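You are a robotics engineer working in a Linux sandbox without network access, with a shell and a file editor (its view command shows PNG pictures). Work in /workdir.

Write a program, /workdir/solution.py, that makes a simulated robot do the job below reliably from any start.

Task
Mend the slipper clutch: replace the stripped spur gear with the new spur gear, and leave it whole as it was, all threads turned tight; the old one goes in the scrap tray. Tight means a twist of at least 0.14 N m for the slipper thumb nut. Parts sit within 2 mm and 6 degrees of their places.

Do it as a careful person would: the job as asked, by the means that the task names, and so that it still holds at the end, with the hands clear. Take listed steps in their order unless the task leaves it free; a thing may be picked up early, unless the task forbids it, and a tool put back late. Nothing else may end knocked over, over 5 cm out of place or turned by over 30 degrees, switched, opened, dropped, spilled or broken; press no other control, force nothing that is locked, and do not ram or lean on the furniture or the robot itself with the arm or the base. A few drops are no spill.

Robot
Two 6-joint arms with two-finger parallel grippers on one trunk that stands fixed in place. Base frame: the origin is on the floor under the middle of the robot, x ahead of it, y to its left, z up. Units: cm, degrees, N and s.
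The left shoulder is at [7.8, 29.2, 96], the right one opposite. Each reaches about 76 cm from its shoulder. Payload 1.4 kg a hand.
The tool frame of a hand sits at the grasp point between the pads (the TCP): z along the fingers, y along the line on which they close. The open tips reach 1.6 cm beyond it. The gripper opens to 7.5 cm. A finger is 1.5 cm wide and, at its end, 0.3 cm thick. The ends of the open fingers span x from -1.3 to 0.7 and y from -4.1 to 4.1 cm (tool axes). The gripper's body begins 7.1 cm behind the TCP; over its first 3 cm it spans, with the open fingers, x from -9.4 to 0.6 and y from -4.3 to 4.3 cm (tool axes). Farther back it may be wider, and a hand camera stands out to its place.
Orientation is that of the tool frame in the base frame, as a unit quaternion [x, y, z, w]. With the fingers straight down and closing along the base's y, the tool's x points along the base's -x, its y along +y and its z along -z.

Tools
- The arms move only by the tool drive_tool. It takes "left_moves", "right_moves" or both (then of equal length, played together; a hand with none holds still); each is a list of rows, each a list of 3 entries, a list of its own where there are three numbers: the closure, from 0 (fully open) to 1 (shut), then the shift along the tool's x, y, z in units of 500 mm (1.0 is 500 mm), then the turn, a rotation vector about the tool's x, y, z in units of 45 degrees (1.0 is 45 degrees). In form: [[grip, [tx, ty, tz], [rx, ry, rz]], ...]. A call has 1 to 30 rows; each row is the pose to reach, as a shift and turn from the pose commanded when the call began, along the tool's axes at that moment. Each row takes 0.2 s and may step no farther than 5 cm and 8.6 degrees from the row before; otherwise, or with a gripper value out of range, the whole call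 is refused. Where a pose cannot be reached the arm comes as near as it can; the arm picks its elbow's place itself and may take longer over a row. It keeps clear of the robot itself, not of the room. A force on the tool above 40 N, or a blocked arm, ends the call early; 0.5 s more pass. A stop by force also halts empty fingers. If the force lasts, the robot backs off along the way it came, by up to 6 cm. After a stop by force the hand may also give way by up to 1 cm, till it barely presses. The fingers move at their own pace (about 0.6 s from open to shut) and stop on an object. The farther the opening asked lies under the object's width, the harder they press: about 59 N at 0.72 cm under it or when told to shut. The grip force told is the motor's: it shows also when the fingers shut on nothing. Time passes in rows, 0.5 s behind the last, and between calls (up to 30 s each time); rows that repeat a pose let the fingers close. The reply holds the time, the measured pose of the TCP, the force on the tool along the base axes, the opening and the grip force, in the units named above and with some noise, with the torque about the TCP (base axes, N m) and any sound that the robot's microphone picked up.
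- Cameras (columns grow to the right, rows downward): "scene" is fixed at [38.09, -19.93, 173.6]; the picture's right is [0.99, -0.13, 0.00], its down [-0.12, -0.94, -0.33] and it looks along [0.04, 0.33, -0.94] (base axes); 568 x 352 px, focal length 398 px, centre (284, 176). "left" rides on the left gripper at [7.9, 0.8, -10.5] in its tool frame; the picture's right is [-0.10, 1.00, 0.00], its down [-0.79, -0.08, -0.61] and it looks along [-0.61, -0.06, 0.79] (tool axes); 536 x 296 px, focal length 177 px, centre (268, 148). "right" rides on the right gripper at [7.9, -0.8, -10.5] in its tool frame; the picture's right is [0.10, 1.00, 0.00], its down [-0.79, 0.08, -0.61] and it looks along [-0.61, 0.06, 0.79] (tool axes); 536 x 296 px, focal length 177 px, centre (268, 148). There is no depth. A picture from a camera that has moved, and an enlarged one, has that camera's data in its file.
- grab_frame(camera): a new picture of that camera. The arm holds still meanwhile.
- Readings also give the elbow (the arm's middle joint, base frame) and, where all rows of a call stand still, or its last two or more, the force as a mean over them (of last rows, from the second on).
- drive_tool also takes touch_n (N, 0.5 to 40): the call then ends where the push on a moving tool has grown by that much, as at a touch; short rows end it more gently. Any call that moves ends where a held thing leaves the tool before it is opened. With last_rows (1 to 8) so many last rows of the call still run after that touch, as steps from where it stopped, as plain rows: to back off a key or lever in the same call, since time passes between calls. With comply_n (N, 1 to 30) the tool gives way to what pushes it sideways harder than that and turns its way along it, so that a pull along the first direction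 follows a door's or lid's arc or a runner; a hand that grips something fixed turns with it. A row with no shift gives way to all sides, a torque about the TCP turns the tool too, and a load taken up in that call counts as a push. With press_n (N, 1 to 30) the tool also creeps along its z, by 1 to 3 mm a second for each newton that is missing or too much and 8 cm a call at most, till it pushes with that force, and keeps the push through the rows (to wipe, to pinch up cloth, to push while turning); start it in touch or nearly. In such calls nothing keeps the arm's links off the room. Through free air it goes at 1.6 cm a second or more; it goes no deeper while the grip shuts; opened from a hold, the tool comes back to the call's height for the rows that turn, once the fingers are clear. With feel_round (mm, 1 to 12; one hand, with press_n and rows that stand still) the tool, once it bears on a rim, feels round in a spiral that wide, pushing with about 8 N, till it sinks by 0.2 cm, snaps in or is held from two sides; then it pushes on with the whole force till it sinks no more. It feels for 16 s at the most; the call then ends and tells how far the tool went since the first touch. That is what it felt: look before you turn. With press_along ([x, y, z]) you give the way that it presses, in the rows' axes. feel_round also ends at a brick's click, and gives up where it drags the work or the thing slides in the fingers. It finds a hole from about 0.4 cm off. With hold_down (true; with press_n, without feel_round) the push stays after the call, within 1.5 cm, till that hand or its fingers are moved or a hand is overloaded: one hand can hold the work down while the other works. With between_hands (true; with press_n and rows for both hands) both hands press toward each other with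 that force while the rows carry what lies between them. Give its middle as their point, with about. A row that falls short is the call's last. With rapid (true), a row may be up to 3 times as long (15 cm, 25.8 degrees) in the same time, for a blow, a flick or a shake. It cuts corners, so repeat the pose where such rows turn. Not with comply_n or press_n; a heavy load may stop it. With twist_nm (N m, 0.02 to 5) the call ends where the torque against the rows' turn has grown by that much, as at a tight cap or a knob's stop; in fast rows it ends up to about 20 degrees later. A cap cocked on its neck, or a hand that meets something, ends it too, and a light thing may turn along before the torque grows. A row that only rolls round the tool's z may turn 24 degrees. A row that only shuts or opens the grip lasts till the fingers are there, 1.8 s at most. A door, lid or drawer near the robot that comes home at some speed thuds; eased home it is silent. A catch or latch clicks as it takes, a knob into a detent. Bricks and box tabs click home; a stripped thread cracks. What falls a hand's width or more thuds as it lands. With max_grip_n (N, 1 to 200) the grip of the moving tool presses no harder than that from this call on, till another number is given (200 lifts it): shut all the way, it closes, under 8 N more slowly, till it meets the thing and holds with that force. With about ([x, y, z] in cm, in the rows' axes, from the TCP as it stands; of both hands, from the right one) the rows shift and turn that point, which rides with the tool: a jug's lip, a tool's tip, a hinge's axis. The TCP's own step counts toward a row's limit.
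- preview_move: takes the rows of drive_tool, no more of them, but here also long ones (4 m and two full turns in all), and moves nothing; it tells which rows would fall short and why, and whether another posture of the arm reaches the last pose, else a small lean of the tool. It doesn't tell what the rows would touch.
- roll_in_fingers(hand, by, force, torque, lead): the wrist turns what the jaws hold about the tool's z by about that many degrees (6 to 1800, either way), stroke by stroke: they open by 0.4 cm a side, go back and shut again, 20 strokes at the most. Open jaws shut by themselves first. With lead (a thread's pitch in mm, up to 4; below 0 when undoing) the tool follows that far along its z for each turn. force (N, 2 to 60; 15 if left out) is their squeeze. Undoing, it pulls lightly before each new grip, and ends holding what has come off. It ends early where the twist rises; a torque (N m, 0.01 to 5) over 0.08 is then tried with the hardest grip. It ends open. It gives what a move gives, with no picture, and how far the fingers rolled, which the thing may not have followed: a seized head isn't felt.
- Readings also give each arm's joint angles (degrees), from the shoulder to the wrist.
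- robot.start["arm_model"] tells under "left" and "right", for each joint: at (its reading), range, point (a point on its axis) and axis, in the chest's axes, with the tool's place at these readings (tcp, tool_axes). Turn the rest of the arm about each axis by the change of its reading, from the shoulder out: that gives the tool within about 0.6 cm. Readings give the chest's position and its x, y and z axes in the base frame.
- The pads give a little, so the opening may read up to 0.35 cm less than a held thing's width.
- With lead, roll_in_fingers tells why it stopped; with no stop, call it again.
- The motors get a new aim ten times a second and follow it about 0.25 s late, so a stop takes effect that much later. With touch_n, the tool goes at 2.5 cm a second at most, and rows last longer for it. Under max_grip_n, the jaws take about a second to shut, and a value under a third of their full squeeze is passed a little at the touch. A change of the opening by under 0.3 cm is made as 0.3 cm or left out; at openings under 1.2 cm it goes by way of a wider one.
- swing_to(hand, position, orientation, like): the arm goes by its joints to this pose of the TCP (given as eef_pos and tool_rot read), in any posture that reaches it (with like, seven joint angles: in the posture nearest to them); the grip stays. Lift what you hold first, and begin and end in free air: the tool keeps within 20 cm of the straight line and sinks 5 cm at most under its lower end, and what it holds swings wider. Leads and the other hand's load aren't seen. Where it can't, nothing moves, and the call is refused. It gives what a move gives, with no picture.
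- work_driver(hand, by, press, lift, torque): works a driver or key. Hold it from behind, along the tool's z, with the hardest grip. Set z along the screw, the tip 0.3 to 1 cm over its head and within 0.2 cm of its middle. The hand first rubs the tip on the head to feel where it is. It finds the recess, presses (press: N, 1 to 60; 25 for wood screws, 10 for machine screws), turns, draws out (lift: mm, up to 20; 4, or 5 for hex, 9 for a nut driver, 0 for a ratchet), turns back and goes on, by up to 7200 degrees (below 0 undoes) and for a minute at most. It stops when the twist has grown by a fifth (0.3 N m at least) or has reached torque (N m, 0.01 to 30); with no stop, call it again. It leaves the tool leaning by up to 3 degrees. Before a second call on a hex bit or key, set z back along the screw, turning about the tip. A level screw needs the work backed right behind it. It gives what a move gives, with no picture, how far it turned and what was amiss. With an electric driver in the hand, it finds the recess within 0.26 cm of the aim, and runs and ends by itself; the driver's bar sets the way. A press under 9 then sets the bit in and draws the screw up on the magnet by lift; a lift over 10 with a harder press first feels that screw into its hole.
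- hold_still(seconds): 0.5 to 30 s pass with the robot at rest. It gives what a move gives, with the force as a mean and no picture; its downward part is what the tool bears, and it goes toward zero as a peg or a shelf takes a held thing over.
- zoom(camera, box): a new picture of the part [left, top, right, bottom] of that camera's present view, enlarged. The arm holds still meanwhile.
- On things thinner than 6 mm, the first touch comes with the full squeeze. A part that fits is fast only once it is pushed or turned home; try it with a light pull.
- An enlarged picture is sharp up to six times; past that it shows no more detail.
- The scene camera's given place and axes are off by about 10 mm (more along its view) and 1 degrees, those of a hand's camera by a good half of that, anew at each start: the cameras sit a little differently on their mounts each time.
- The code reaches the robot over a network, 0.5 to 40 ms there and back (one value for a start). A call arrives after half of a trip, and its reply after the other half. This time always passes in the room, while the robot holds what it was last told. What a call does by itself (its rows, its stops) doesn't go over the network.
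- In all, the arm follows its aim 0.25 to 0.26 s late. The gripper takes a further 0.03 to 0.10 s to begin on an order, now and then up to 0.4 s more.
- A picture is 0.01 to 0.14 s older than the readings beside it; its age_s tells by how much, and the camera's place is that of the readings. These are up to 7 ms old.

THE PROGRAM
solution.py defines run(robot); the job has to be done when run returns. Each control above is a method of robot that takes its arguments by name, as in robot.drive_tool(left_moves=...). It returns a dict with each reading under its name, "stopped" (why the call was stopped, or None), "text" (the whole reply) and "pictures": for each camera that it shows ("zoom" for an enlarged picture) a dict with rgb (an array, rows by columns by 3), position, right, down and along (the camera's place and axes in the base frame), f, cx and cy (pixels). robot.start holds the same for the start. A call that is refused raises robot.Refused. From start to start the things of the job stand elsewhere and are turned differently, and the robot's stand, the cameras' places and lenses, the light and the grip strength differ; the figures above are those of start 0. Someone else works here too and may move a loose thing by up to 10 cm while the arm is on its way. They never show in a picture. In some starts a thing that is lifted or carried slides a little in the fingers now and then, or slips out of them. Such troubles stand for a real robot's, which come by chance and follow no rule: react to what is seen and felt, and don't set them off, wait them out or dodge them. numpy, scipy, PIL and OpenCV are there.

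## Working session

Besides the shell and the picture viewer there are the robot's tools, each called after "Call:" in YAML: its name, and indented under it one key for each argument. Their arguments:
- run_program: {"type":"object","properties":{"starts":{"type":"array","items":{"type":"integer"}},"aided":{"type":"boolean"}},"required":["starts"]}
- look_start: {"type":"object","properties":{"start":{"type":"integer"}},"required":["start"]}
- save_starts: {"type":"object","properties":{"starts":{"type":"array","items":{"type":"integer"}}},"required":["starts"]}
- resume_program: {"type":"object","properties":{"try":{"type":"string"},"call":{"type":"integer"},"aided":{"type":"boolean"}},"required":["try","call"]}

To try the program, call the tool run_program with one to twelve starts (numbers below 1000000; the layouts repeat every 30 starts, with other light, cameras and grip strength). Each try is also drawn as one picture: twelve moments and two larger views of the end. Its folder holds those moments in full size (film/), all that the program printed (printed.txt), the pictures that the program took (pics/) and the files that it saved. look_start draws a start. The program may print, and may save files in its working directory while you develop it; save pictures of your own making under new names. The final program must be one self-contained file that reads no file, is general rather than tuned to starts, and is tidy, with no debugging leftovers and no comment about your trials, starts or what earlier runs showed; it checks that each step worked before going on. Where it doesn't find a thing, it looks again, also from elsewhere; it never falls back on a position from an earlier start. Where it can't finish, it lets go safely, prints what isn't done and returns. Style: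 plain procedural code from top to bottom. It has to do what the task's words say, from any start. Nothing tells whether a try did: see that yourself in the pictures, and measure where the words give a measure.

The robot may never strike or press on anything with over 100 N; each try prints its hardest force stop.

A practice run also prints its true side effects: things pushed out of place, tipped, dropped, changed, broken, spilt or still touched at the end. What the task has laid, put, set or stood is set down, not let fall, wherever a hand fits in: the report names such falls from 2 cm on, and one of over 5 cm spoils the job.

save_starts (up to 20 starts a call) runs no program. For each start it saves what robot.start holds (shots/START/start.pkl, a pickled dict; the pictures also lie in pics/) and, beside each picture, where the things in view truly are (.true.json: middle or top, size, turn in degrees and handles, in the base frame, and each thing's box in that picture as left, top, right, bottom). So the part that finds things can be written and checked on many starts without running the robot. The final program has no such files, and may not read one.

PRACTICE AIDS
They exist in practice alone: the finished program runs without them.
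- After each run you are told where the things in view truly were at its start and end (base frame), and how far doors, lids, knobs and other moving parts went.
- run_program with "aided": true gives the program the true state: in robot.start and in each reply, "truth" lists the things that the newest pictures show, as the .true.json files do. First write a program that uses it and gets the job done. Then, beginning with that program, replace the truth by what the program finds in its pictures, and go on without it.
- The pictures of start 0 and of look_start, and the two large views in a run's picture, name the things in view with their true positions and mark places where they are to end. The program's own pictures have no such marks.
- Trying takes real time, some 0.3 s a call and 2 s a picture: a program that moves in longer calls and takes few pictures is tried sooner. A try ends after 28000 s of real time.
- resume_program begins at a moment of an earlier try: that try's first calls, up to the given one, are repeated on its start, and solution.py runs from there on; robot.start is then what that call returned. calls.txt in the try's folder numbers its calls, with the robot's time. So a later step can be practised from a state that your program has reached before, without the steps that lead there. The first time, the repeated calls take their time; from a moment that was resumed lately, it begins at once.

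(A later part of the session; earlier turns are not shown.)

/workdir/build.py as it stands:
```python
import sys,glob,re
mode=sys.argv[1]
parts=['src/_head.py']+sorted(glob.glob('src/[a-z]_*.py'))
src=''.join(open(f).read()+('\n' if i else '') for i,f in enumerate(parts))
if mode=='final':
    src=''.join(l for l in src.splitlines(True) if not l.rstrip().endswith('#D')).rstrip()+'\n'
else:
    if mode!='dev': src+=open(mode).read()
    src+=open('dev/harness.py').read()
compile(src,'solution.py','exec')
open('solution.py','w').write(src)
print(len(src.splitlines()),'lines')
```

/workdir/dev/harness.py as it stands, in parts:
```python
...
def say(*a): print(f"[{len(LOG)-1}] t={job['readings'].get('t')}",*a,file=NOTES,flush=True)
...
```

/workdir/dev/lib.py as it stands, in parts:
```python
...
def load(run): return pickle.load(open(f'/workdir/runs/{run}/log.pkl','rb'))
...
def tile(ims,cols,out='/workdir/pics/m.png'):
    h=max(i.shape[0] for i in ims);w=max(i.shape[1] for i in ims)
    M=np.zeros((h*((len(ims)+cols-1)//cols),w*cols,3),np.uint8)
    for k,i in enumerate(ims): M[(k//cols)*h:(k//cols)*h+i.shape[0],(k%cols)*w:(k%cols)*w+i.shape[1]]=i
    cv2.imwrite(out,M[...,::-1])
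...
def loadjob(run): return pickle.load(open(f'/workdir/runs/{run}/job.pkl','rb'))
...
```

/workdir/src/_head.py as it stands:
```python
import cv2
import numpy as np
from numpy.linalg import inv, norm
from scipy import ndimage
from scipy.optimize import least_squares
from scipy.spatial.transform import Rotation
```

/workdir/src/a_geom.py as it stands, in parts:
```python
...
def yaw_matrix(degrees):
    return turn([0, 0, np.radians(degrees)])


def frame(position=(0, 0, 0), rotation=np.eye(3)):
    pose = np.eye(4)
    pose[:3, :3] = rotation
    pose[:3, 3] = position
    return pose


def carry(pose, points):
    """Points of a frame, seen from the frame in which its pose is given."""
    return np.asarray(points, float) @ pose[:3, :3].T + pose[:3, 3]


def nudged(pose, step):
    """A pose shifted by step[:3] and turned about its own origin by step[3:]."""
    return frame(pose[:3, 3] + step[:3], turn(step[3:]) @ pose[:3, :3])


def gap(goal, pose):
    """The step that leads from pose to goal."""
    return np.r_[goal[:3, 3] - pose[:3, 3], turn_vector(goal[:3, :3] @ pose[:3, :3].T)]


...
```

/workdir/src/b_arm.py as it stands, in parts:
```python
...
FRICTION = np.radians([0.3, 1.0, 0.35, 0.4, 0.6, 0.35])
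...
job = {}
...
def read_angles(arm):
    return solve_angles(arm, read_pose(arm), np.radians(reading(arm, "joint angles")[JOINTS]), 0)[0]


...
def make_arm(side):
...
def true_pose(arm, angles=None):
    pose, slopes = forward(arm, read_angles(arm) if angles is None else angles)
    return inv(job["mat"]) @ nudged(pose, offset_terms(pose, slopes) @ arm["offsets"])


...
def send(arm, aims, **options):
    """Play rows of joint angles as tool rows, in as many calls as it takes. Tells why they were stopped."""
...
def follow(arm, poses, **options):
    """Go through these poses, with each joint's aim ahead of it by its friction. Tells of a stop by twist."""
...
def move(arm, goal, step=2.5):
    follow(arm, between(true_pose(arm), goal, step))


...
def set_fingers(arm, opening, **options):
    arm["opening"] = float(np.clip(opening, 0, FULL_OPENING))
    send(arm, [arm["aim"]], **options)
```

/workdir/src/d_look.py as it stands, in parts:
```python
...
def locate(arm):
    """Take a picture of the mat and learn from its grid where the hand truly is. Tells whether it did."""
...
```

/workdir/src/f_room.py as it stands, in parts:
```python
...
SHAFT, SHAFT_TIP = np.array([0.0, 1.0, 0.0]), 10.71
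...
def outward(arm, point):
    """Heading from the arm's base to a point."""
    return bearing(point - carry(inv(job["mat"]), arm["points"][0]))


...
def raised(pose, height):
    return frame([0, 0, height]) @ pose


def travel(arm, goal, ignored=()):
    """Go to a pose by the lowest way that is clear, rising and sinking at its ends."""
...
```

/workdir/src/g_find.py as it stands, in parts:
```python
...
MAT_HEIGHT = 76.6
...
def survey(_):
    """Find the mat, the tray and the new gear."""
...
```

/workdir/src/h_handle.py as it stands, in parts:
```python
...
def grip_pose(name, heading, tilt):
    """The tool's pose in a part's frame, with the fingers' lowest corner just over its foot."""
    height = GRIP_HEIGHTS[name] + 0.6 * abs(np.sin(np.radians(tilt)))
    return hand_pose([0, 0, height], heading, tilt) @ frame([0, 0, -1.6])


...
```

```bash
cd /workdir && cat > /tmp/a.py <<'EOF'
exec(open('dev/lib.py').read())
import matplotlib
EOF
python3 /tmp/a.py 2>&1 | tail -1
cat > /tmp/a.py <<'EOF'
exec(open('dev/lib.py').read())
for s in (0,13):
    J=loadjob(f'021_start{s}');R=J['rec']
    print('start',s)
    for i,(tag,t,aim,q) in enumerate(R):
        if tag!='ramp' and (i<9 or s==0): print(tag,t,np.degrees(aim-q).round(2))
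    ramp=[r for r in R if r[0]=='ramp']
    A=np.degrees([r[2] for r in ramp]);Q=np.degrees([r[3] for r in ramp]);b=A[0]
    im=np.full((420,1260,3),255,np.uint8)
    for j in range(6):
        o=np.array([105+210*j,210]);sc=50 if j==1 else 70
        cv2.line(im,tuple(o+[-100,100]),tuple(o+[100,-100]),(200,200,200))
        P=(o+np.c_[A[:,j]-b[j],-(Q[:,j]-b[j])]*sc*(1.5 if j in(0,) else 1)).astype(int)
        for a,c in zip(P,P[1:]): cv2.line(im,tuple(a),tuple(c),(0,0,255));cv2.circle(im,tuple(c),2,(255,0,0),-1)
    if s==0: ims=[im[90:330]]
    else: ims.append(im[90:330])
    if s==0:
        for k in range(12,64): print(k,(A[k]-Q[k]).round(2),(Q[k]-Q[k-1]).round(2))
tile(ims,1)
EOF
python3 /tmp/a.py
```

```text
ModuleNotFoundError: No module named 'matplotlib'
start 0
desc 16.2 [-0.29  0.64  0.73 -0.7  -0.54 -0.28]
hold 17.0 [-0.28  0.65  0.7  -0.68 -0.53 -0.27]
hold 17.7 [-0.28  0.65  0.7  -0.68 -0.53 -0.27]
hold 18.5 [-0.28  0.65  0.68 -0.66 -0.53 -0.27]
hold 19.2 [-0.26  0.65  0.64 -0.63 -0.53 -0.26]
hold 20.0 [-0.26  0.56  0.77 -0.78 -0.49 -0.15]
hold 20.7 [-0.25  0.57  0.76 -0.77 -0.49 -0.14]
close 22.1 [-0.24  0.52  0.08 -0.02 -0.39 -0.26]
open 23.0 [-0.25  0.54  0.01  0.04 -0.39 -0.26]
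up 81.9 [-0.33 -1.3  -0.47  0.29 -0.61 -0.31]
hold 82.7 [-0.33 -1.21 -0.39  0.23 -0.64 -0.31]
hold 83.4 [-0.33 -1.23 -0.34  0.2  -0.64 -0.31]
hold 84.2 [-0.32 -1.25 -0.28  0.16 -0.63 -0.3 ]
desc 85.9 [-0.2   0.9   0.21 -0.05 -0.4   0.26]
hold 86.7 [-0.19  0.91  0.17 -0.02 -0.41  0.17]
hold 87.4 [-0.19  0.93  0.12  0.01 -0.41  0.16]
hold 88.2 [-0.19  0.93  0.1   0.03 -0.41  0.16]
close 89.1 [-0.21  0.71  0.15 -0.05 -0.5   0.04]
open 90.1 [-0.17  0.61  0.13 -0.04 -0.44  0.19]
up 91.6 [ 0.23 -0.93 -1.04  0.73  0.56 -0.09]
hold 92.4 [ 0.23 -0.93 -1.04  0.73  0.56 -0.09]
hold 93.1 [ 0.23 -0.93 -1.02  0.71  0.56 -0.09]
hold 93.9 [ 0.24 -0.95 -0.97  0.67  0.57 -0.09]
desc 95.4 [-0.26  0.75  0.57 -0.67 -0.35  0.35]
hold 96.2 [-0.25  0.78  0.5  -0.63 -0.35  0.36]
hold 96.9 [-0.25  0.78  0.48 -0.61 -0.35  0.36]
hold 97.7 [-0.25  0.78  0.48 -0.61 -0.35  0.36]
close 98.6 [-0.22  0.78  0.46 -0.46 -0.27  0.27]
open 99.6 [-0.2   0.59  0.56 -0.5  -0.35  0.3 ]
up 101.1 [ 0.12 -1.12 -0.71  0.48 -0.55 -0.35]
hold 101.9 [ 0.11 -1.13 -0.69  0.47 -0.55 -0.36]
hold 102.6 [ 0.16 -1.13 -0.68  0.48 -0.43 -0.33]
hold 103.4 [ 0.15 -1.14 -0.64  0.45 -0.43 -0.34]
desc 105.0 [-0.18  1.01  0.18 -0.21  0.48  0.34]
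hold 105.7 [-0.18  1.01  0.18 -0.21  0.48  0.34]
hold 106.5 [-0.17  0.92  0.3  -0.36  0.5   0.34]
hold 107.2 [-0.16  0.93  0.27 -0.33  0.51  0.35]
close 108.2 [-0.15  0.64  0.21 -0.23  0.45  0.36]
open 109.1 [-0.17  0.63  0.23 -0.23  0.44  0.35]
12 [0.33 0.62 0.34 0.1  0.76 0.24] [ 0.05  0.53 -0.23  0.4  -0.02  0.2 ]
13 [0.36 0.69 0.37 0.17 0.81 0.28] [-0.    0.    0.02 -0.02  0.    0.  ]
14 [0.27 0.55 0.04 0.13 0.5  0.19] [ 0.03 -0.    0.23 -0.06  0.2   0.01]
15 [ 0.21  0.32  0.08 -0.01  0.51  0.1 ] [-0.    0.08 -0.15  0.04 -0.11  0.01]
16 [ 0.12  0.28 -0.18  0.03  0.25 -0.1 ] [ 0.02 -0.1   0.16 -0.15  0.16  0.12]
17 [ 0.17  0.17 -0.08 -0.04  0.34 -0.08] [-0.11 -0.04 -0.21 -0.03 -0.2  -0.09]
18 [ 0.11 -0.1  -0.   -0.34  0.15 -0.15] [-0.01  0.13 -0.18  0.19  0.08 -0.02]
19 [ 0.06 -0.2  -0.23 -0.25  0.03 -0.21] [-0.02 -0.05  0.13 -0.19  0.02 -0.02]
20 [-0.04 -0.37 -0.16 -0.37  0.   -0.33] [ 0.04  0.03 -0.18  0.01 -0.08  0.04]
21 [ 0.02 -0.55 -0.15 -0.53  0.04 -0.3 ] [-0.12  0.03 -0.12  0.06 -0.14 -0.11]
22 [-0.04 -0.58 -0.47 -0.18 -0.13 -0.23] [-0.   -0.11  0.22 -0.45  0.06 -0.15]
23 [-0.16 -0.82  0.17 -0.47 -0.33 -0.22] [ 0.06  0.1  -0.74  0.18  0.1  -0.09]
24 [-0.04 -0.85 -0.05 -0.44 -0.3  -0.12] [-0.19 -0.11  0.11 -0.14 -0.13 -0.18]
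25 [-0.04 -1.06 -0.06 -0.33 -0.33 -0.15] [-0.06  0.06 -0.1  -0.21 -0.08 -0.05]
26 [-0.18 -1.13 -0.08 -0.35 -0.47 -0.05] [ 0.07 -0.07 -0.08 -0.08  0.04 -0.18]
27 [-0.21 -1.27 -0.14 -0.5  -0.57 -0.1 ] [-0.03 -0.   -0.04  0.04 -0.01 -0.03]
28 [-0.29 -1.21 -0.01 -0.36 -0.73 -0.3 ] [ 0.02 -0.21 -0.24 -0.24  0.06  0.12]
29 [-0.32 -1.28 -0.12 -0.39 -0.74 -0.35] [-0.04 -0.07  0.01 -0.07 -0.1  -0.03]
30 [-0.26 -0.9  -0.18 -0.02 -0.41 -0.08] [-0.12 -0.52 -0.04 -0.48 -0.43 -0.34]
31 [-0.3  -1.02 -0.26 -0.18 -0.51 -0.14] [-0.02 -0.03 -0.03  0.05 -0.01 -0.02]
32 [-0.27 -1.2  -0.2  -0.29 -0.64 -0.36] [-0.09  0.04 -0.16  0.    0.03  0.13]
33 [-0.25 -1.19 -0.29 -0.29 -0.53 -0.27] [-0.09 -0.15 -0.02 -0.1  -0.22 -0.17]
34 [-0.42 -0.96 -0.16 -0.18 -0.7  -0.28] [ 0.11 -0.38 -0.24 -0.21  0.07 -0.07]
35 [-0.36 -1.09 -0.24 -0.3  -0.66 -0.26] [-0.12 -0.01 -0.03  0.01 -0.15 -0.1 ]
36 [-0.43 -1.28 -0.2  -0.49 -0.76 -0.34] [ 0.    0.05 -0.14  0.09  0.    0.  ]
37 [-0.42 -1.18 -0.42 -0.24 -0.83 -0.33] [-0.07 -0.24  0.11 -0.35 -0.04 -0.09]
38 [-0.3  -0.87 -0.77  0.24 -0.44 -0.17] [-0.18 -0.46  0.25 -0.59 -0.49 -0.24]
39 [-0.21 -0.74 -0.58  0.17 -0.32 -0.18] [-0.02  0.02 -0.09  0.18 -0.01  0.09]
40 [-0.21 -0.76 -0.14 -0.17 -0.3  -0.18] [ 0.07  0.16 -0.34  0.45  0.09  0.07]
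41 [-0.17 -0.53 -0.13  0.05 -0.23 -0.11] [ 0.02 -0.08  0.09 -0.12  0.03  0.01]
42 [-0.14 -0.34 -0.06 -0.21 -0.16  0.06] [ 0.03 -0.05  0.04  0.37  0.03 -0.09]
43 [-0.04 -0.2   0.06 -0.13 -0.04  0.17] [-0.03  0.   -0.02  0.02 -0.01 -0.03]
44 [-0.03 -0.16  0.28 -0.13  0.07  0.19] [ 0.05  0.11 -0.11  0.11 -0.01  0.05]
45 [ 0.01 -0.03  0.05  0.08  0.19  0.11] [ 0.02  0.01  0.33 -0.11 -0.02  0.16]
46 [0.03 0.2  0.01 0.1  0.19 0.16] [ 0.05 -0.09  0.14  0.09  0.1   0.03]
47 [0.09 0.27 0.13 0.15 0.32 0.23] [ 0.    0.07 -0.01  0.05 -0.02  0.01]
48 [0.03 0.48 0.17 0.26 0.4  0.31] [ 0.13 -0.06  0.07 -0.    0.02  0.01]
49 [0.08 0.52 0.18 0.24 0.57 0.36] [ 0.02  0.1   0.1   0.13 -0.07  0.03]
50 [0.13 0.66 0.22 0.32 0.29 0.12] [ 0.01 -0.    0.06  0.02  0.39  0.31]
51 [ 0.2   0.74 -0.15  0.38  0.54  0.38] [-0.    0.06  0.47  0.04 -0.15 -0.18]
52 [0.21 0.85 0.01 0.4  0.25 0.13] [ 0.05  0.04 -0.06  0.09  0.4   0.33]
53 [0.18 0.66 0.08 0.14 0.27 0.22] [ 0.09  0.34  0.03  0.36  0.09 -0.01]
54 [0.22 0.81 0.15 0.27 0.36 0.28] [ 0.02 -0.01  0.04 -0.03  0.01  0.02]
55 [0.27 0.58 0.24 0.05 0.51 0.42] [ 0.02  0.37  0.01  0.33 -0.05 -0.06]
56 [0.32 0.8  0.14 0.28 0.61 0.48] [ 0.02 -0.08  0.21 -0.13  0.01  0.02]
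57 [0.33 0.82 0.13 0.38 0.61 0.3 ] [0.05 0.12 0.11 0.01 0.11 0.27]
58 [0.23 0.57 0.24 0.03 0.64 0.31] [ 0.16  0.4  -0.    0.45  0.07  0.06]
59 [ 0.36  0.82 -0.1   0.25  0.81  0.44] [-0.06 -0.11  0.45 -0.12 -0.07 -0.05]
60 [ 0.22  0.7   0.13 -0.03  0.6   0.1 ] [ 0.2   0.27 -0.13  0.39  0.31  0.42]
61 [0.3  0.76 0.15 0.12 0.75 0.31] [-0.02  0.08  0.08 -0.05 -0.04 -0.12]
62 [0.38 0.92 0.15 0.2  0.88 0.4 ] [-0.02 -0.01  0.11  0.02 -0.03 -0.01]
63 [ 0.35  0.82 -0.05  0.26  0.99  0.47] [ 0.1   0.25  0.3   0.05 -0.01  0.01]
start 13
desc 15.8 [ 0.05  0.48  0.96 -1.2  -0.47 -0.41]
hold 16.6 [ 0.05  0.48  0.96 -1.2  -0.47 -0.41]
hold 17.3 [ 0.05  0.5   0.92 -1.18 -0.47 -0.42]
hold 18.1 [ 0.05  0.5   0.92 -1.18 -0.47 -0.42]
hold 18.8 [ 0.05  0.5   0.9  -1.15 -0.47 -0.42]
hold 19.6 [ 0.04  0.52  0.88 -1.15 -0.47 -0.43]
hold 20.3 [ 0.04  0.51  0.86 -1.13 -0.47 -0.43]
close 21.4 [ 0.04  0.52  0.21 -0.43 -0.24 -0.35]
open 22.4 [ 0.09  0.55  0.07 -0.08 -0.17 -0.31]
```

```bash
cd /workdir && cat > /tmp/a.py <<'EOF'
exec(open('dev/lib.py').read())
L=load('021_start0')
n=len(L)
for i,(nm,k,r) in enumerate(L):
    if nm=='drive_tool' and (15<=i<27 or 45<=i<62):
        print(i,r['t'],len(k['left_moves']),np.round(np.array(k['left_moves'][-1][1])*50,3),r['left_eef_pos'],r['left_tool_rot'],r['left_joint angles'],r['left_wrist_force'])
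print(L[24][2]['text'])
EOF
python3 /tmp/a.py
```

```text
15 14.3 7 [-3.842  7.783  3.391] [44.58, 12.89, 95.44] [0.195, 0.971, -0.022, 0.14] [24.2, 28.2, 0.0, 74.5, 61.0, 91.1, 1.4] [-7.7, 3.0, -4.2]
16 16.2 7 [ 0.881 -0.379  3.181] [44.79, 12.79, 92.73] [0.197, 0.97, -0.024, 0.142] [24.2, 28.7, 0.0, 79.9, 54.9, 90.9, 1.0] [0.8, -0.5, 1.9]
17 17.0 1 [0. 0. 0.] [44.79, 12.8, 92.72] [0.197, 0.97, -0.024, 0.142] [24.1, 28.7, 0.0, 79.9, 54.9, 90.9, 1.0] [-0.9, -1.3, 2.2]
18 17.7 1 [0. 0. 0.] [44.79, 12.8, 92.72] [0.197, 0.97, -0.024, 0.142] [24.1, 28.7, 0.0, 79.9, 54.9, 90.9, 1.0] [0.9, -0.3, 1.1]
19 18.5 1 [0. 0. 0.] [44.79, 12.8, 92.71] [0.197, 0.97, -0.024, 0.142] [24.1, 28.7, 0.0, 79.9, 54.9, 90.9, 1.0] [-0.8, -0.7, 1.1]
20 19.2 1 [0. 0. 0.] [44.79, 12.81, 92.7] [0.197, 0.97, -0.024, 0.142] [24.1, 28.7, 0.0, 79.9, 54.9, 90.9, 1.0] [-0.3, 0.5, 1.6]
21 20.0 1 [0. 0. 0.] [44.78, 12.81, 92.69] [0.198, 0.97, -0.024, 0.141] [24.1, 28.8, 0.0, 79.9, 54.9, 90.9, 1.0] [-0.4, -0.2, 1.3]
22 20.7 1 [0. 0. 0.] [44.78, 12.82, 92.69] [0.198, 0.97, -0.024, 0.141] [24.1, 28.8, 0.0, 79.9, 54.9, 90.9, 1.0] [0.0, -0.4, 1.0]
23 22.1 1 [0. 0. 0.] [44.77, 12.79, 92.36] [0.197, 0.97, -0.025, 0.141] [24.1, 28.8, 0.0, 80.6, 54.1, 90.7, 1.0] [-0.7, 0.1, 0.7]
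24 23.0 1 [0. 0. 0.] [44.76, 12.79, 92.34] [0.197, 0.97, -0.025, 0.141] [24.1, 28.8, 0.0, 80.7, 54.1, 90.7, 1.0] [0.8, 0.1, 1.4]
25 23.8 1 [-0.157 -0.091 -0.354] [44.75, 12.76, 92.38] [0.198, 0.97, -0.025, 0.141] [24.1, 28.8, 0.0, 80.6, 54.1, 90.7, 1.0] [-0.3, -0.7, -0.9]
26 24.5 1 [ 0.142 -0.022  0.12 ] [44.71, 12.8, 92.27] [0.198, 0.97, -0.025, 0.141] [24.1, 28.8, 0.0, 80.9, 53.9, 90.7, 1.0] [1.9, -0.8, 1.0]
45 38.9 1 [-0.14   0.022 -0.12 ] [43.93, 12.97, 91.15] [0.194, 0.974, -0.016, 0.118] [24.6, 30.0, 0.0, 81.4, 55.0, 91.4, 1.8] [-1.8, 1.4, -1.8]
46 39.6 1 [-0.14   0.022 -0.12 ] [43.98, 13.01, 91.18] [0.194, 0.974, -0.017, 0.118] [24.4, 29.9, 0.0, 81.4, 55.0, 91.3, 1.8] [0.2, 0.4, -1.1]
47 40.4 1 [-0.14   0.022 -0.121] [44.08, 13.0, 91.17] [0.195, 0.973, -0.017, 0.121] [24.4, 30.0, 0.0, 81.4, 54.7, 91.3, 1.5] [-4.0, 1.9, -1.6]
48 41.1 1 [-0.141  0.022 -0.121] [44.32, 12.88, 91.44] [0.196, 0.972, -0.017, 0.125] [24.4, 29.9, 0.0, 80.8, 54.7, 91.3, 1.5] [-1.8, 0.7, -2.0]
49 41.9 1 [-0.141  0.022 -0.121] [44.38, 12.98, 91.47] [0.196, 0.972, -0.018, 0.126] [24.3, 29.9, 0.0, 80.8, 54.7, 91.2, 1.3] [3.0, -2.8, -0.9]
50 42.6 1 [-0.141  0.022 -0.121] [44.51, 12.95, 91.48] [0.196, 0.972, -0.019, 0.128] [24.2, 29.9, 0.0, 80.8, 54.4, 91.2, 1.3] [1.2, -0.8, -1.0]
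51 43.4 1 [-0.142  0.022 -0.121] [44.57, 12.89, 91.57] [0.198, 0.971, -0.019, 0.13] [24.3, 29.9, 0.0, 80.7, 54.3, 91.1, 1.1] [3.0, -1.8, -0.1]
52 44.1 1 [-0.142  0.022 -0.121] [44.58, 12.91, 91.59] [0.198, 0.971, -0.019, 0.13] [24.2, 29.8, 0.0, 80.7, 54.3, 91.1, 1.1] [1.4, -0.6, -1.0]
53 44.9 1 [-0.143  0.022 -0.122] [44.79, 12.81, 91.86] [0.197, 0.971, -0.02, 0.136] [24.2, 29.6, 0.0, 80.5, 54.1, 91.2, 1.1] [2.2, -0.2, -0.6]
54 45.6 1 [-0.143  0.023 -0.122] [44.82, 12.8, 91.91] [0.197, 0.971, -0.021, 0.137] [24.2, 29.6, 0.0, 80.4, 54.1, 91.1, 1.1] [1.8, -1.5, -1.4]
55 46.4 1 [-0.143  0.023 -0.122] [45.05, 12.69, 92.32] [0.199, 0.969, -0.026, 0.145] [24.1, 29.1, 0.0, 80.3, 53.7, 90.7, 0.8] [-1.6, 1.4, -1.3]
56 47.1 1 [-0.144  0.023 -0.122] [45.05, 12.71, 92.35] [0.199, 0.969, -0.026, 0.145] [24.0, 29.1, 0.0, 80.2, 53.8, 90.7, 0.8] [-1.4, -0.1, -1.2]
57 47.9 1 [-0.144  0.023 -0.122] [45.14, 12.74, 92.4] [0.197, 0.969, -0.026, 0.146] [23.9, 29.1, 0.0, 80.2, 53.7, 90.6, 0.8] [1.7, -1.3, -0.8]
58 48.6 1 [-0.144  0.023 -0.122] [45.2, 12.73, 92.52] [0.198, 0.969, -0.028, 0.148] [23.9, 29.0, 0.0, 80.0, 53.7, 90.6, 0.8] [1.1, -1.8, -0.3]
59 49.4 1 [-0.145  0.023 -0.123] [45.38, 12.59, 92.92] [0.199, 0.967, -0.029, 0.155] [24.0, 28.5, 0.0, 80.0, 53.3, 90.5, 0.6] [5.1, -1.9, 0.5]
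60 50.1 1 [-0.145  0.023 -0.123] [45.41, 12.64, 92.94] [0.199, 0.967, -0.03, 0.155] [23.8, 28.5, 0.0, 80.0, 53.3, 90.4, 0.5] [0.6, 0.3, -2.2]
61 50.9 1 [-0.145  0.023 -0.123] [45.43, 12.63, 92.97] [0.199, 0.967, -0.03, 0.155] [23.9, 28.5, 0.0, 79.9, 53.3, 90.4, 0.6] [-0.7, 0.1, -1.9]
t: 23.0
left_eef_pos: [44.76, 12.79, 92.34]
left_tool_rot: [0.197, 0.97, -0.025, 0.141]
left_wrist_force: [0.8, 0.1, 1.4]
left_mean force: [0.98, -0.78, 1.17]
left_torque: [0.02, 0.0, 0.03]
left_gripper_width: 3.0
left_gripper_force: 0.0
left_joint angles: [24.1, 28.8, 0.0, 80.7, 54.1, 90.7, 1.0]
left_elbow: [19.4, 24.01, 119.09]
right_eef_pos: [24.78, -30.22, 101.04]
right_tool_rot: [0.0, 1.0, -0.003, 0.002]
right_wrist_force: [1.3, 0.8, 1.4]
right_mean force: [2.14, 0.62, 0.78]
right_torque: [-0.05, 0.0, -0.05]
right_gripper_width: 7.5
right_gripper_force: 0.0
right_joint angles: [-0.3, -8.6, 0.0, 105.6, 82.8, 90.3, -0.3]
right_elbow: [4.1, -30.0, 122.11]
left joints allow a turn about the tool's z of: [120.0, -120.0]
chest position: [-0.01, 0.02, 95.99]
chest axes: [[1.0, 0.0, 0.0], [0.0, 1.0, 0.0], [0.0, 0.0, 1.0]]
```

```bash
cd /workdir && cat > dev/exp_fine.py <<'EOF'

def joints_for(arm, point, goal, moving):
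    angles=read_angles(arm)
    for _ in range(3):
        pose=true_pose(arm,angles)
        slopes=np.array([(carry(true_pose(arm,angles+1e-3*np.eye(6)[k]),point)-carry(pose,point))/1e-3 for k in moving]).T
        angles[moving]+=np.linalg.solve(slopes,goal-carry(pose,point))
    return angles

def run(robot):
    job.update({"robot": robot, "readings": dict(robot.start), "mat": frame([0, 0, MAT_HEIGHT]), "lying": {},
                "shaft": SHAFT, "stack": ["old gear", "plate", "spring", "nut"], "nut loose": False, "undone": 0,
                "working": "left", "dropped": None})
    job.update(left=make_arm("left"), right=make_arm("right"))
    survey(None)
    arm=job["left"]
    set_fingers(arm,2)
    rng=np.random.default_rng(0)
    grip=grip_pose("nut",outward(arm,SHAFT),15);point=carry(inv(grip),[0,0,0])
    lag=FRICTION.copy()
    for rep in range(10):
        goal=np.array([0,1,13.0])+rng.uniform(-.5,.5,3)
        tool=frame(goal)@grip
        travel(arm,raised(tool,2.6))
        move(arm,raised(tool,0.5),0.6)
        send(arm,[read_angles(arm)])
        locate(arm)
        hist=[]
        for it in range(6):
            now=read_angles(arm)
            want=joints_for(arm,point,goal,[1,3,4])
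            d=(want-now)*[0,0,0,1,1,0]
            hist.append((d[3:5]*18).round(2).tolist())
            sel=np.abs(d)*18>0.035
            if not sel.any(): break
            back=now+sel*(d+np.radians([0,0,0,-1.6,-1.6,0]))
            fwd=now+sel*(d+lag)
            send(arm,[back,back,fwd,fwd])
            got=read_angles(arm)
            lag=lag+0.5*sel*(now+d-got)
        p0=carry(true_pose(arm),point)
        locate(arm)
        p1=carry(true_pose(arm),point)
        now=read_angles(arm)
        want=joints_for(arm,point,goal,[1,3,4]);d=(want-now)[3:5]*18
        aim=now.copy();aim[1]=want[1]+np.radians(0.8)+FRICTION[1]
        send(arm,[now]+list(np.linspace(now,aim,5)[1:]))
        moved=np.degrees(read_angles(arm)-now)
        locate(arm)
        now=read_angles(arm)
        d2=(joints_for(arm,point,goal,[1,3,4])-now)[3:5]*18
        say(rep,hist,'cam',(p1-p0).round(2),'pre',d.round(2),'post',d2.round(2),moved.round(1),np.degrees(lag[3:5]).round(2),round(carry(true_pose(arm),point)[2]-goal[2],2))
EOF
python3 build.py dev/exp_fine.py
```

```text
1763 lines
```

Call:
run_program:
  starts: [0,8]

```text
start 0: the program ran to its end; ended at 108 s after 112 calls; force stops 0; side effects: none; picture: runs/022_start0/film.png
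truly, at the start (base frame, cm): new spur gear middle [44.3, -4.8, 77.0], turned -91.0 degrees; outer slipper plate middle [45.0, 13.2, 84.5], turned -45.0 degrees; slipper thumb nut middle [45.0, 13.2, 86.9], turned -45.0 degrees; stripped spur gear middle [45.0, 13.2, 83.5], turned -45.0 degrees; scrap tray top [57.1, 4.0, 77.0], turned -45.0 degrees; transmission middle [43.3, 14.9, 81.9], turned -45.0 degrees; repair board middle [44.3, 12.5, 76.2], turned -45.0 degrees; scrap tray middle [57.1, 4.0, 77.8], turned -45.0 degrees; slipper leaflet middle [65.8, 34.5, 88.3], turned -56.0 degrees
truly, at the end (base frame, cm): new spur gear middle [44.3, -4.8, 77.0], turned -91.0 degrees; outer slipper plate middle [45.0, 13.2, 84.5], turned -45.0 degrees; slipper spring middle [45.0, 13.2, 85.7], turned -45.0 degrees; slipper thumb nut middle [45.0, 13.2, 86.9], turned -45.0 degrees; stripped spur gear middle [45.0, 13.2, 83.5], turned -45.0 degrees; scrap tray top [57.1, 4.0, 77.0], turned -45.0 degrees; transmission middle [43.3, 14.9, 81.9], turned -45.0 degrees; repair board middle [44.3, 12.5, 76.2], turned -45.0 degrees; scrap tray middle [57.1, 4.0, 77.8], turned -45.0 degrees; slipper leaflet middle [65.8, 34.5, 88.3], turned -56.0 degrees

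start 8: the program ran to its end; ended at 125 s after 125 calls; force stops 0; side effects: none; picture: runs/022_start8/film.png
truly, at the start (base frame, cm): new spur gear middle [46.0, -0.7, 76.9], turned -140.0 degrees; outer slipper plate middle [52.1, 13.2, 84.5], turned -45.0 degrees; slipper thumb nut middle [52.1, 13.2, 86.9], turned -45.0 degrees; stripped spur gear middle [52.1, 13.2, 83.5], turned -45.0 degrees; scrap tray top [64.1, 4.0, 77.0], turned -45.0 degrees; transmission middle [50.4, 14.9, 81.9], turned -45.0 degrees; repair board middle [51.4, 12.5, 76.2], turned -45.0 degrees
truly, at the end (base frame, cm): new spur gear middle [46.0, -0.7, 76.9], turned -140.0 degrees; outer slipper plate middle [52.1, 13.2, 84.5], turned -45.0 degrees; slipper spring middle [52.1, 13.2, 85.7], turned -45.0 degrees; slipper thumb nut middle [52.1, 13.2, 86.9], turned -45.0 degrees; stripped spur gear middle [52.1, 13.2, 83.5], turned -45.0 degrees; scrap tray top [64.1, 4.0, 77.0], turned -45.0 degrees; transmission middle [50.4, 14.9, 81.9], turned -45.0 degrees; repair board middle [51.4, 12.5, 76.2], turned -45.0 degrees; scrap tray middle [64.1, 4.0, 77.8], turned -45.0 degrees; slipper leaflet middle [77.1, 32.9, 88.3], turned -60.0 degrees
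```

```bash
cd /workdir && for r in runs/022_*; do grep -E 'cam|Error|Trace' $r/notes.txt | cut -d' ' -f3- ; done
```

```text
0 [[-0.05, 0.23], [0.03, -0.0]] cam [ 0.03 -0.1  -0.01] pre [0.02 0.09] post [0.01 0.1 ] [-0.1  0.7  0.2 -0.2 -0.1 -0. ] [0.42 0.71] -0.52
1 [[-0.04, 0.08], [0.02, -0.05], [0.03, -0.03]] cam [-0.01  0.02 -0.04] pre [ 0.03 -0.05] post [ 0.03 -0.03] [ 0.1  1.5  0.1 -0.1 -0.1  0. ] [0.46 0.48] -0.6
2 [[-0.04, 0.1], [-0.02, -0.05], [-0.03, -0.01]] cam [ 0.02 -0.08  0.05] pre [-0.05  0.07] post [-0.03  0.09] [-0.   1.6 -0.1  0.1  0.   0.1] [0.34 0.53] -0.55
3 [[-0.08, 0.06], [0.02, -0.01]] cam [ 0.06 -0.07  0.01] pre [0.04 0.07] post [0.02 0.09] [-0.1  1.9  0.   0.  -0.2  0. ] [0.38 0.6 ] -0.85
4 [[-0.07, -0.09], [-0.01, -0.05], [-0.02, 0.01]] cam [-0.01 -0.03  0.01] pre [-0.03  0.03] post [-0.07  0.05] [ 0.1  1.5  0.1  0.  -0.   0.1] [0.38 0.59] -0.7
5 [[-0.04, 0.13], [0.01, 0.07], [-0.01, -0.04], [-0.01, -0.01]] cam [-0.01 -0.02 -0.01] pre [-0.02  0.01] post [-0.    0.02] [-0.1  1.5 -0.  -0.   0.   0. ] [0.29 0.59] -0.56
6 [[-0.13, -0.19], [-0.04, -0.04], [0.04, -0.1], [-0.07, 0.04], [0.0, 0.08], [-0.02, -0.1]] cam [ 0.02 -0.1  -0.01] pre [-0.03  0.08] post [-0.03  0.09] [-0.   1.6  0.  -0.  -0.1  0. ] [0.11 0.49] -0.6
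7 [[-0.08, 0.16], [0.05, 0.07], [-0.02, -0.03]] cam [ 0.02 -0.04 -0.01] pre [-0.01  0.02] post [0.   0.03] [ 0.   1.5  0.1 -0.1 -0.1  0. ] [0.19 0.61] -0.69
8 [[0.0, 0.13], [-0.04, 0.01], [0.13, -0.01], [-0.03, -0.06], [-0.03, -0.06], [-0.02, 0.03]] cam [ 0.07 -0.09  0.02] pre [-0.    0.14] post [-0.03  0.15] [ 0.   1.7  0.2 -0.1 -0.1 -0. ] [0.32 0.52] -0.79
9 [[-0.04, 0.08], [0.03, 0.04], [0.03, 0.04], [0.01, -0.01]] cam [ 0.03 -0.06  0.02] pre [0.02 0.05] post [0.   0.07] [ 0.2  1.7  0.2 -0.1 -0.   0. ] [0.41 0.73] -0.69
0 [[-0.09, 0.26], [0.08, -0.06], [-0.15, 0.02], [-0.07, 0.0], [-0.18, 0.14], [0.03, -0.1]] cam [0.   0.14 0.03] pre [-0.06 -0.12] post [-0.16 -0.11] [-0.1  0.3  0.6 -0.2 -0.1 -0. ] [0.33 0.35] -0.89
1 [[-0.15, -0.04], [-0.05, -0.04], [-0.03, 0.0]] cam [ 0.05 -0.07 -0.02] pre [-0.01  0.09] post [-0.09  0.1 ] [ 0.   1.   0.5 -0.2 -0.   0.1] [0.25 0.45] -0.51
2 [[-0.18, -0.01], [0.02, -0.06], [0.02, -0.09], [-0.01, -0.04], [-0.09, -0.02], [0.07, -0.05]] cam [ 0.11 -0.18  0.01] pre [0.15 0.19] post [0.08 0.2 ] [ 0.   0.9  0.3 -0.   0.   0.1] [0.21 0.41] -0.55
3 [[-0.12, -0.13], [0.09, -0.04], [-0.06, -0.03], [-0.02, 0.05], [-0.09, -0.02], [-0.03, -0.03]] cam [ 0.01  0.03 -0.01] pre [-0.02 -0.05] post [-0.09 -0.02] [ 0.2  0.7  0.8 -0.4  0.   0.1] [0.17 0.37] -0.79
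4 [[-0.24, -0.03], [0.1, -0.13], [-0.21, 0.02], [-0.04, 0.02], [0.15, -0.01], [-0.1, -0.01]] cam [ 0.04 -0.12 -0.04] pre [-0.    0.09] post [-0.05  0.09] [ 0.   0.5 -0.1  0.2 -0.   0. ] [0.6  0.45] -0.72
5 [[-0.19, -0.09], [0.0, 0.01]] cam [0.01 0.05 0.03] pre [ 0.02 -0.03] post [-0.06 -0.02] [ 0.   1.1  0.1  0.1 -0.1  0.1] [0.55 0.34] -0.51
6 [[-0.22, 0.09], [-0.14, -0.08], [-0.03, 0.01]] cam [ 0.04 -0.06 -0.05] pre [-0.02  0.08] post [-0.01  0.1 ] [-0.1  1.7  0.1 -0.1 -0.2 -0.1] [0.13 0.25] -0.79
7 [[-0.37, 0.05], [-0.04, 0.01], [0.04, 0.06], [-0.17, -0.1], [0.07, 0.1], [0.13, -0.04]] cam [ 0.06 -0.01  0.05] pre [-0.13  0.1 ] post [-0.21  0.11] [-0.1  0.7  0.1  0.1 -0.2 -0.1] [-0.03  0.37] -0.75
8 [[-0.14, -0.08], [0.18, 0.02], [0.17, 0.13], [0.11, -0.02], [0.01, 0.02]] cam [-0.06  0.07 -0.04] pre [-0.01 -0.06] post [-0.1  -0.05] [-0.   1.8  0.4 -0.   0.1  0. ] [0.05 0.45] -0.46
9 [[-0.21, -0.04], [-0.03, -0.07], [-0.02, 0.03]] cam [ 0.02 -0.08 -0.  ] pre [-0.03  0.1 ] post [-0.05  0.11] [-0.1  0.6 -0.   0.1 -0.2 -0. ] [0.19 0.41] -0.81
```

```bash
cd /workdir && cat > dev/exp_fine.py <<'EOF'

def joints_for(arm, point, goal, moving):
    angles=read_angles(arm)
    for _ in range(3):
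        pose=true_pose(arm,angles)
        slopes=np.array([(carry(true_pose(arm,angles+1e-3*np.eye(6)[k]),point)-carry(pose,point))/1e-3 for k in moving]).T
        angles[moving]+=np.linalg.solve(slopes,goal-carry(pose,point))
    return angles

def run(robot):
    job.update({"robot": robot, "readings": dict(robot.start), "mat": frame([0, 0, MAT_HEIGHT]), "lying": {},
                "shaft": SHAFT, "stack": ["old gear", "plate", "spring", "nut"], "nut loose": False, "undone": 0,
                "working": "left", "dropped": None})
    job.update(left=make_arm("left"), right=make_arm("right"))
    survey(None)
    arm=job["left"]
    set_fingers(arm,2)
    rng=np.random.default_rng(0)
    grip=grip_pose("nut",outward(arm,SHAFT),15);point=carry(inv(grip),[0,0,0])
    R=job["rec"]=[]
    profiles={"cur":[.4,1,1,1,1,1,.4],"c5":[1]*5,"c3":[1]*3,"c8":[1]*8,"c14":[1]*14,"acc":[.3,.6,1,1,1,1],"dec":[1,1,1,1,.85,.7,.55,.4,.25,.1]}
    for rep in range(8):
        for name,pr in profiles.items():
            goal=np.array([0,1,13.0])+rng.uniform(-1,1,3)
            tool=frame(goal)@grip
            move(arm,frame(rng.uniform(-.2,.2,3))@raised(tool,2.5))
            start=true_pose(arm);way=gap(tool,start)
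            follow(arm,[nudged(start,way*s) for s in np.cumsum(pr)/np.sum(pr)])
            R.append((name,arm["aim"]-read_angles(arm),goal-carry(true_pose(arm),point),outward(arm,SHAFT)))
    for rep in range(8):
        goal=np.array([0,1,13.0])+rng.uniform(-.5,.5,3)
        tool=frame(goal)@grip
        travel(arm,raised(tool,2.6))
        move(arm,raised(tool,0.6),0.6)
        aim=read_angles(arm)
        hist=[]
        lead=FRICTION*[0,0,0,1,1,0]
        for it in range(6):
            now=read_angles(arm)
            d=(joints_for(arm,point,goal,[1,3,4])-now)*[0,0,0,1,1,0]
            hist.append((d[3:5]*18).round(2).tolist())
            if it and norm(d)*18<0.05: break
            aim=aim+d*(0.8 if it else 1)+(0 if it else lead)
            back=aim-2*lead-np.radians([0,0,0,.8,.8,0])
            send(arm,[back,back,(aim+back)/2,aim])
            locate(arm)
        now=read_angles(arm)
        want=joints_for(arm,point,goal,[1,3,4]);d=(want-now)[3:5]*18
        aim=aim-lead;low=aim.copy();low[1]=want[1]+np.radians(0.8)+FRICTION[1]
        send(arm,list(np.linspace(aim,low,5)))
        moved=np.degrees(read_angles(arm)-now)
        locate(arm)
        now=read_angles(arm)
        d2=(joints_for(arm,point,goal,[1,3,4])-now)[3:5]*18
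        say(rep,hist,'cam','post',d2.round(2),moved.round(1),round(carry(true_pose(arm),point)[2]-goal[2],2))
EOF
python3 build.py dev/exp_fine.py
```

```text
1766 lines
```

Call:
run_program:
  starts: [13,8]

```text
start 13: the program ran to its end; ended at 275 s after 211 calls; force stops 0; side effects: none; picture: runs/023_start13/film.png
truly, at the start (base frame, cm): new spur gear middle [35.2, -2.4, 77.0], turned -140.0 degrees; outer slipper plate middle [38.0, 13.2, 84.5], turned -45.0 degrees; slipper thumb nut middle [38.0, 13.2, 86.9], turned -45.0 degrees; stripped spur gear middle [38.0, 13.2, 83.5], turned -45.0 degrees; scrap tray top [50.0, 4.0, 77.0], turned -45.0 degrees; transmission middle [36.3, 14.9, 81.9], turned -45.0 degrees; repair board middle [37.3, 12.5, 76.2], turned -45.0 degrees; slipper leaflet middle [55.7, 40.3, 88.3], turned -49.0 degrees; scrap tray middle [50.0, 4.0, 77.8], turned -45.0 degrees
truly, at the end (base frame, cm): new spur gear middle [35.2, -2.4, 77.0], turned -140.0 degrees; outer slipper plate middle [38.0, 13.2, 84.5], turned -45.0 degrees; slipper spring middle [38.0, 13.2, 85.7], turned -45.0 degrees; slipper thumb nut middle [38.0, 13.2, 86.9], turned -45.0 degrees; stripped spur gear middle [38.0, 13.2, 83.5], turned -45.0 degrees; scrap tray top [50.0, 4.0, 77.0], turned -45.0 degrees; transmission middle [36.3, 14.9, 81.9], turned -45.0 degrees; repair board middle [37.3, 12.5, 76.2], turned -45.0 degrees; scrap tray middle [50.0, 4.0, 77.8], turned -45.0 degrees; slipper leaflet middle [55.7, 40.3, 88.3], turned -49.0 degrees

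start 8: the program ran to its end; ended at 284 s after 225 calls; force stops 0; side effects: none; picture: runs/023_start8/film.png
truly, at the start (base frame, cm): new spur gear middle [46.0, -0.7, 76.9], turned -140.0 degrees; outer slipper plate middle [52.1, 13.2, 84.5], turned -45.0 degrees; slipper thumb nut middle [52.1, 13.2, 86.9], turned -45.0 degrees; stripped spur gear middle [52.1, 13.2, 83.5], turned -45.0 degrees; scrap tray top [64.1, 4.0, 77.0], turned -45.0 degrees; transmission middle [50.4, 14.9, 81.9], turned -45.0 degrees; repair board middle [51.4, 12.5, 76.2], turned -45.0 degrees
truly, at the end (base frame, cm): new spur gear middle [46.0, -0.7, 76.9], turned -140.0 degrees; outer slipper plate middle [52.1, 13.2, 84.5], turned -45.0 degrees; slipper spring middle [52.1, 13.2, 85.7], turned -45.0 degrees; slipper thumb nut middle [52.1, 13.2, 86.9], turned -45.0 degrees; stripped spur gear middle [52.1, 13.2, 83.5], turned -45.0 degrees; scrap tray top [64.1, 4.0, 77.0], turned -45.0 degrees; transmission middle [50.4, 14.9, 81.9], turned -45.0 degrees; repair board middle [51.4, 12.5, 76.2], turned -45.0 degrees; scrap tray middle [64.1, 4.0, 77.8], turned -45.0 degrees; slipper leaflet middle [77.1, 32.9, 88.3], turned -60.0 degrees
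```

```bash
cd /workdir && for r in runs/023_*; do echo $r; grep -E 'cam|Error|Trace' $r/notes.txt | cut -d' ' -f3- ; done; cat > /tmp/a.py <<'EOF'
exec(open('dev/lib.py').read())
np.set_printoptions(precision=2)
for s in (13,8):
    R=loadjob(f'023_start{s}')['rec']
    for name in dict.fromkeys(r[0] for r in R):
        lag=np.degrees([r[1] for r in R if r[0]==name]);m=np.array([r[2]@yaw_matrix(r[3]) for r in R if r[0]==name])
        print(s,name.ljust(4),'lag',lag.mean(0)[1:4],lag.std(0)[1:4],'miss',m.mean(0),m.std(0))
EOF
python3 /tmp/a.py
```

```text
runs/023_start13
0 [[-0.07, 0.05], [0.21, 0.26], [-0.12, 0.01], [0.09, -0.02], [-0.06, 0.01], [-0.17, 0.05]] cam post [ 0.18 -0.01] [-0.2  1.6 -0.   0.1 -0.2 -0. ] -0.53
1 [[-0.07, -0.01], [0.14, -0.08], [0.01, -0.02]] cam post [-0.1   0.01] [ 0.1  1.9 -0.   0.3  0.1  0.1] -0.55
2 [[-0.08, 0.04], [-0.04, 0.0]] cam post [-0.02  0.02] [-0.1  1.7  0.2 -0.2 -0.1  0.1] -0.59
3 [[-0.06, 0.01], [0.07, -0.04], [-0.12, -0.06], [0.02, -0.02]] cam post [ 0.02 -0.01] [-0.   1.8  0.  -0.  -0.1 -0. ] -0.56
4 [[-0.08, 0.09], [-0.01, -0.06], [-0.05, 0.01]] cam post [-0.01  0.03] [-0.1  2.4  0.2 -0.4 -0.3 -0. ] -0.9
5 [[-0.15, -0.18], [-0.16, 0.05], [0.07, -0.08], [0.06, -0.03], [-0.0, 0.0]] cam post [-0.03  0.06] [-0.2  1.9  0.   0.  -0.4 -0. ] -0.77
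6 [[-0.16, 0.11], [0.0, -0.2], [-0.14, -0.01], [0.09, -0.05], [-0.07, 0.03], [-0.04, -0.01]] cam post [-0.03  0.  ] [ 0.1  1.4  0.2 -0.2 -0.2  0. ] -0.48
7 [[-0.11, 0.12], [-0.07, -0.04], [0.08, -0.1], [-0.04, 0.02]] cam post [-0.03  0.04] [-0.   2.   0.  -0.1 -0.2 -0.1] -0.64
runs/023_start8
0 [[-0.14, 0.1], [-0.08, 0.15], [0.14, 0.09], [0.16, -0.03], [0.05, 0.03], [-0.04, -0.04]] cam post [-0.06 -0.05] [-0.1  1.8  0.  -0.1 -0.2  0. ] -0.8
1 [[-0.17, 0.2], [-0.03, -0.2], [-0.01, -0.04]] cam post [0.06 0.01] [ 0.   2.   0.1 -0.3 -0.2 -0.1] -0.93
2 [[-0.17, 0.2], [-0.12, -0.09], [0.09, 0.11], [-0.02, 0.03]] cam post [-0.01  0.04] [-0.1  1.9  0.5 -0.4 -0.2 -0. ] -0.99
3 [[-0.13, 0.14], [-0.16, -0.07], [0.08, 0.03], [0.04, -0.07], [0.03, 0.02]] cam post [0.11 0.03] [-0.1  2.2 -0.4  0.  -0.2 -0. ] -0.88
4 [[-0.2, -0.0], [-0.06, 0.08], [-0.06, -0.02], [0.04, 0.04], [-0.05, -0.11], [0.05, 0.05]] cam post [-0.04  0.02] [-0.   1.1 -0.2  0.3 -0.2 -0.1] -0.38
5 [[-0.11, -0.14], [0.07, 0.01], [0.02, -0.01]] cam post [-0.14  0.02] [ 0.1  1.9  1.1 -0.3 -0.3 -0. ] -0.98
6 [[-0.17, -0.12], [0.05, -0.01], [-0.2, 0.04], [0.17, -0.04], [0.02, 0.08], [-0.01, -0.07]] cam post [-0.06 -0.  ] [ 0.   1.5 -0.1  0.2 -0.3 -0.1] -0.88
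7 [[-0.23, -0.08], [-0.12, 0.21], [0.01, -0.06], [-0.08, 0.07], [0.04, -0.0]] cam post [0.1 0. ] [-0.   1.3 -0.8  0.4 -0.1 -0.1] -0.47
13 cur  lag [ 0.61  0.52 -0.62] [0.15 0.21 0.17] miss [0.05 0.   0.16] [0.04 0.11 0.1 ]
13 c5   lag [ 0.52  0.41 -0.56] [0.47 0.32 0.28] miss [0.06 0.05 0.11] [0.06 0.11 0.08]
13 c3   lag [ 0.67  0.41 -0.55] [0.27 0.35 0.17] miss [0.07 0.04 0.17] [0.1  0.17 0.06]
13 c8   lag [ 0.56  0.46 -0.53] [0.22 0.19 0.09] miss [0.05 0.   0.21] [0.06 0.08 0.06]
13 c14  lag [ 0.54  0.33 -0.47] [0.27 0.25 0.21] miss [ 0.07 -0.06  0.18] [0.03 0.06 0.11]
13 acc  lag [ 0.65  0.49 -0.74] [0.17 0.26 0.24] miss [0.11 0.09 0.15] [0.06 0.12 0.09]
13 dec  lag [ 0.62  0.43 -0.58] [0.23 0.28 0.21] miss [0.08 0.02 0.19] [0.05 0.07 0.05]
8 cur  lag [-0.98  0.46 -0.77] [0.77 0.64 0.44] miss [ 0.15 -0.04  0.16] [0.05 0.13 0.12]
8 c5   lag [-1.33  0.68 -0.98] [0.27 0.51 0.35] miss [0.16 0.07 0.13] [0.06 0.09 0.06]
8 c3   lag [-0.85  0.29 -0.68] [0.7  0.43 0.31] miss [ 0.16 -0.1   0.11] [0.1  0.11 0.05]
8 c8   lag [-1.05  0.63 -0.92] [0.72 0.64 0.45] miss [ 0.15 -0.07  0.14] [0.08 0.11 0.2 ]
8 c14  lag [-1.26  0.81 -1.01] [0.26 0.47 0.27] miss [ 0.11 -0.05  0.02] [0.08 0.08 0.14]
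8 acc  lag [-1.29  0.69 -0.97] [0.25 0.36 0.17] miss [ 0.15 -0.03  0.1 ] [0.08 0.1  0.06]
8 dec  lag [-1.15  0.51 -0.92] [0.35 0.65 0.49] miss [0.19 0.03 0.08] [0.04 0.13 0.09]
```

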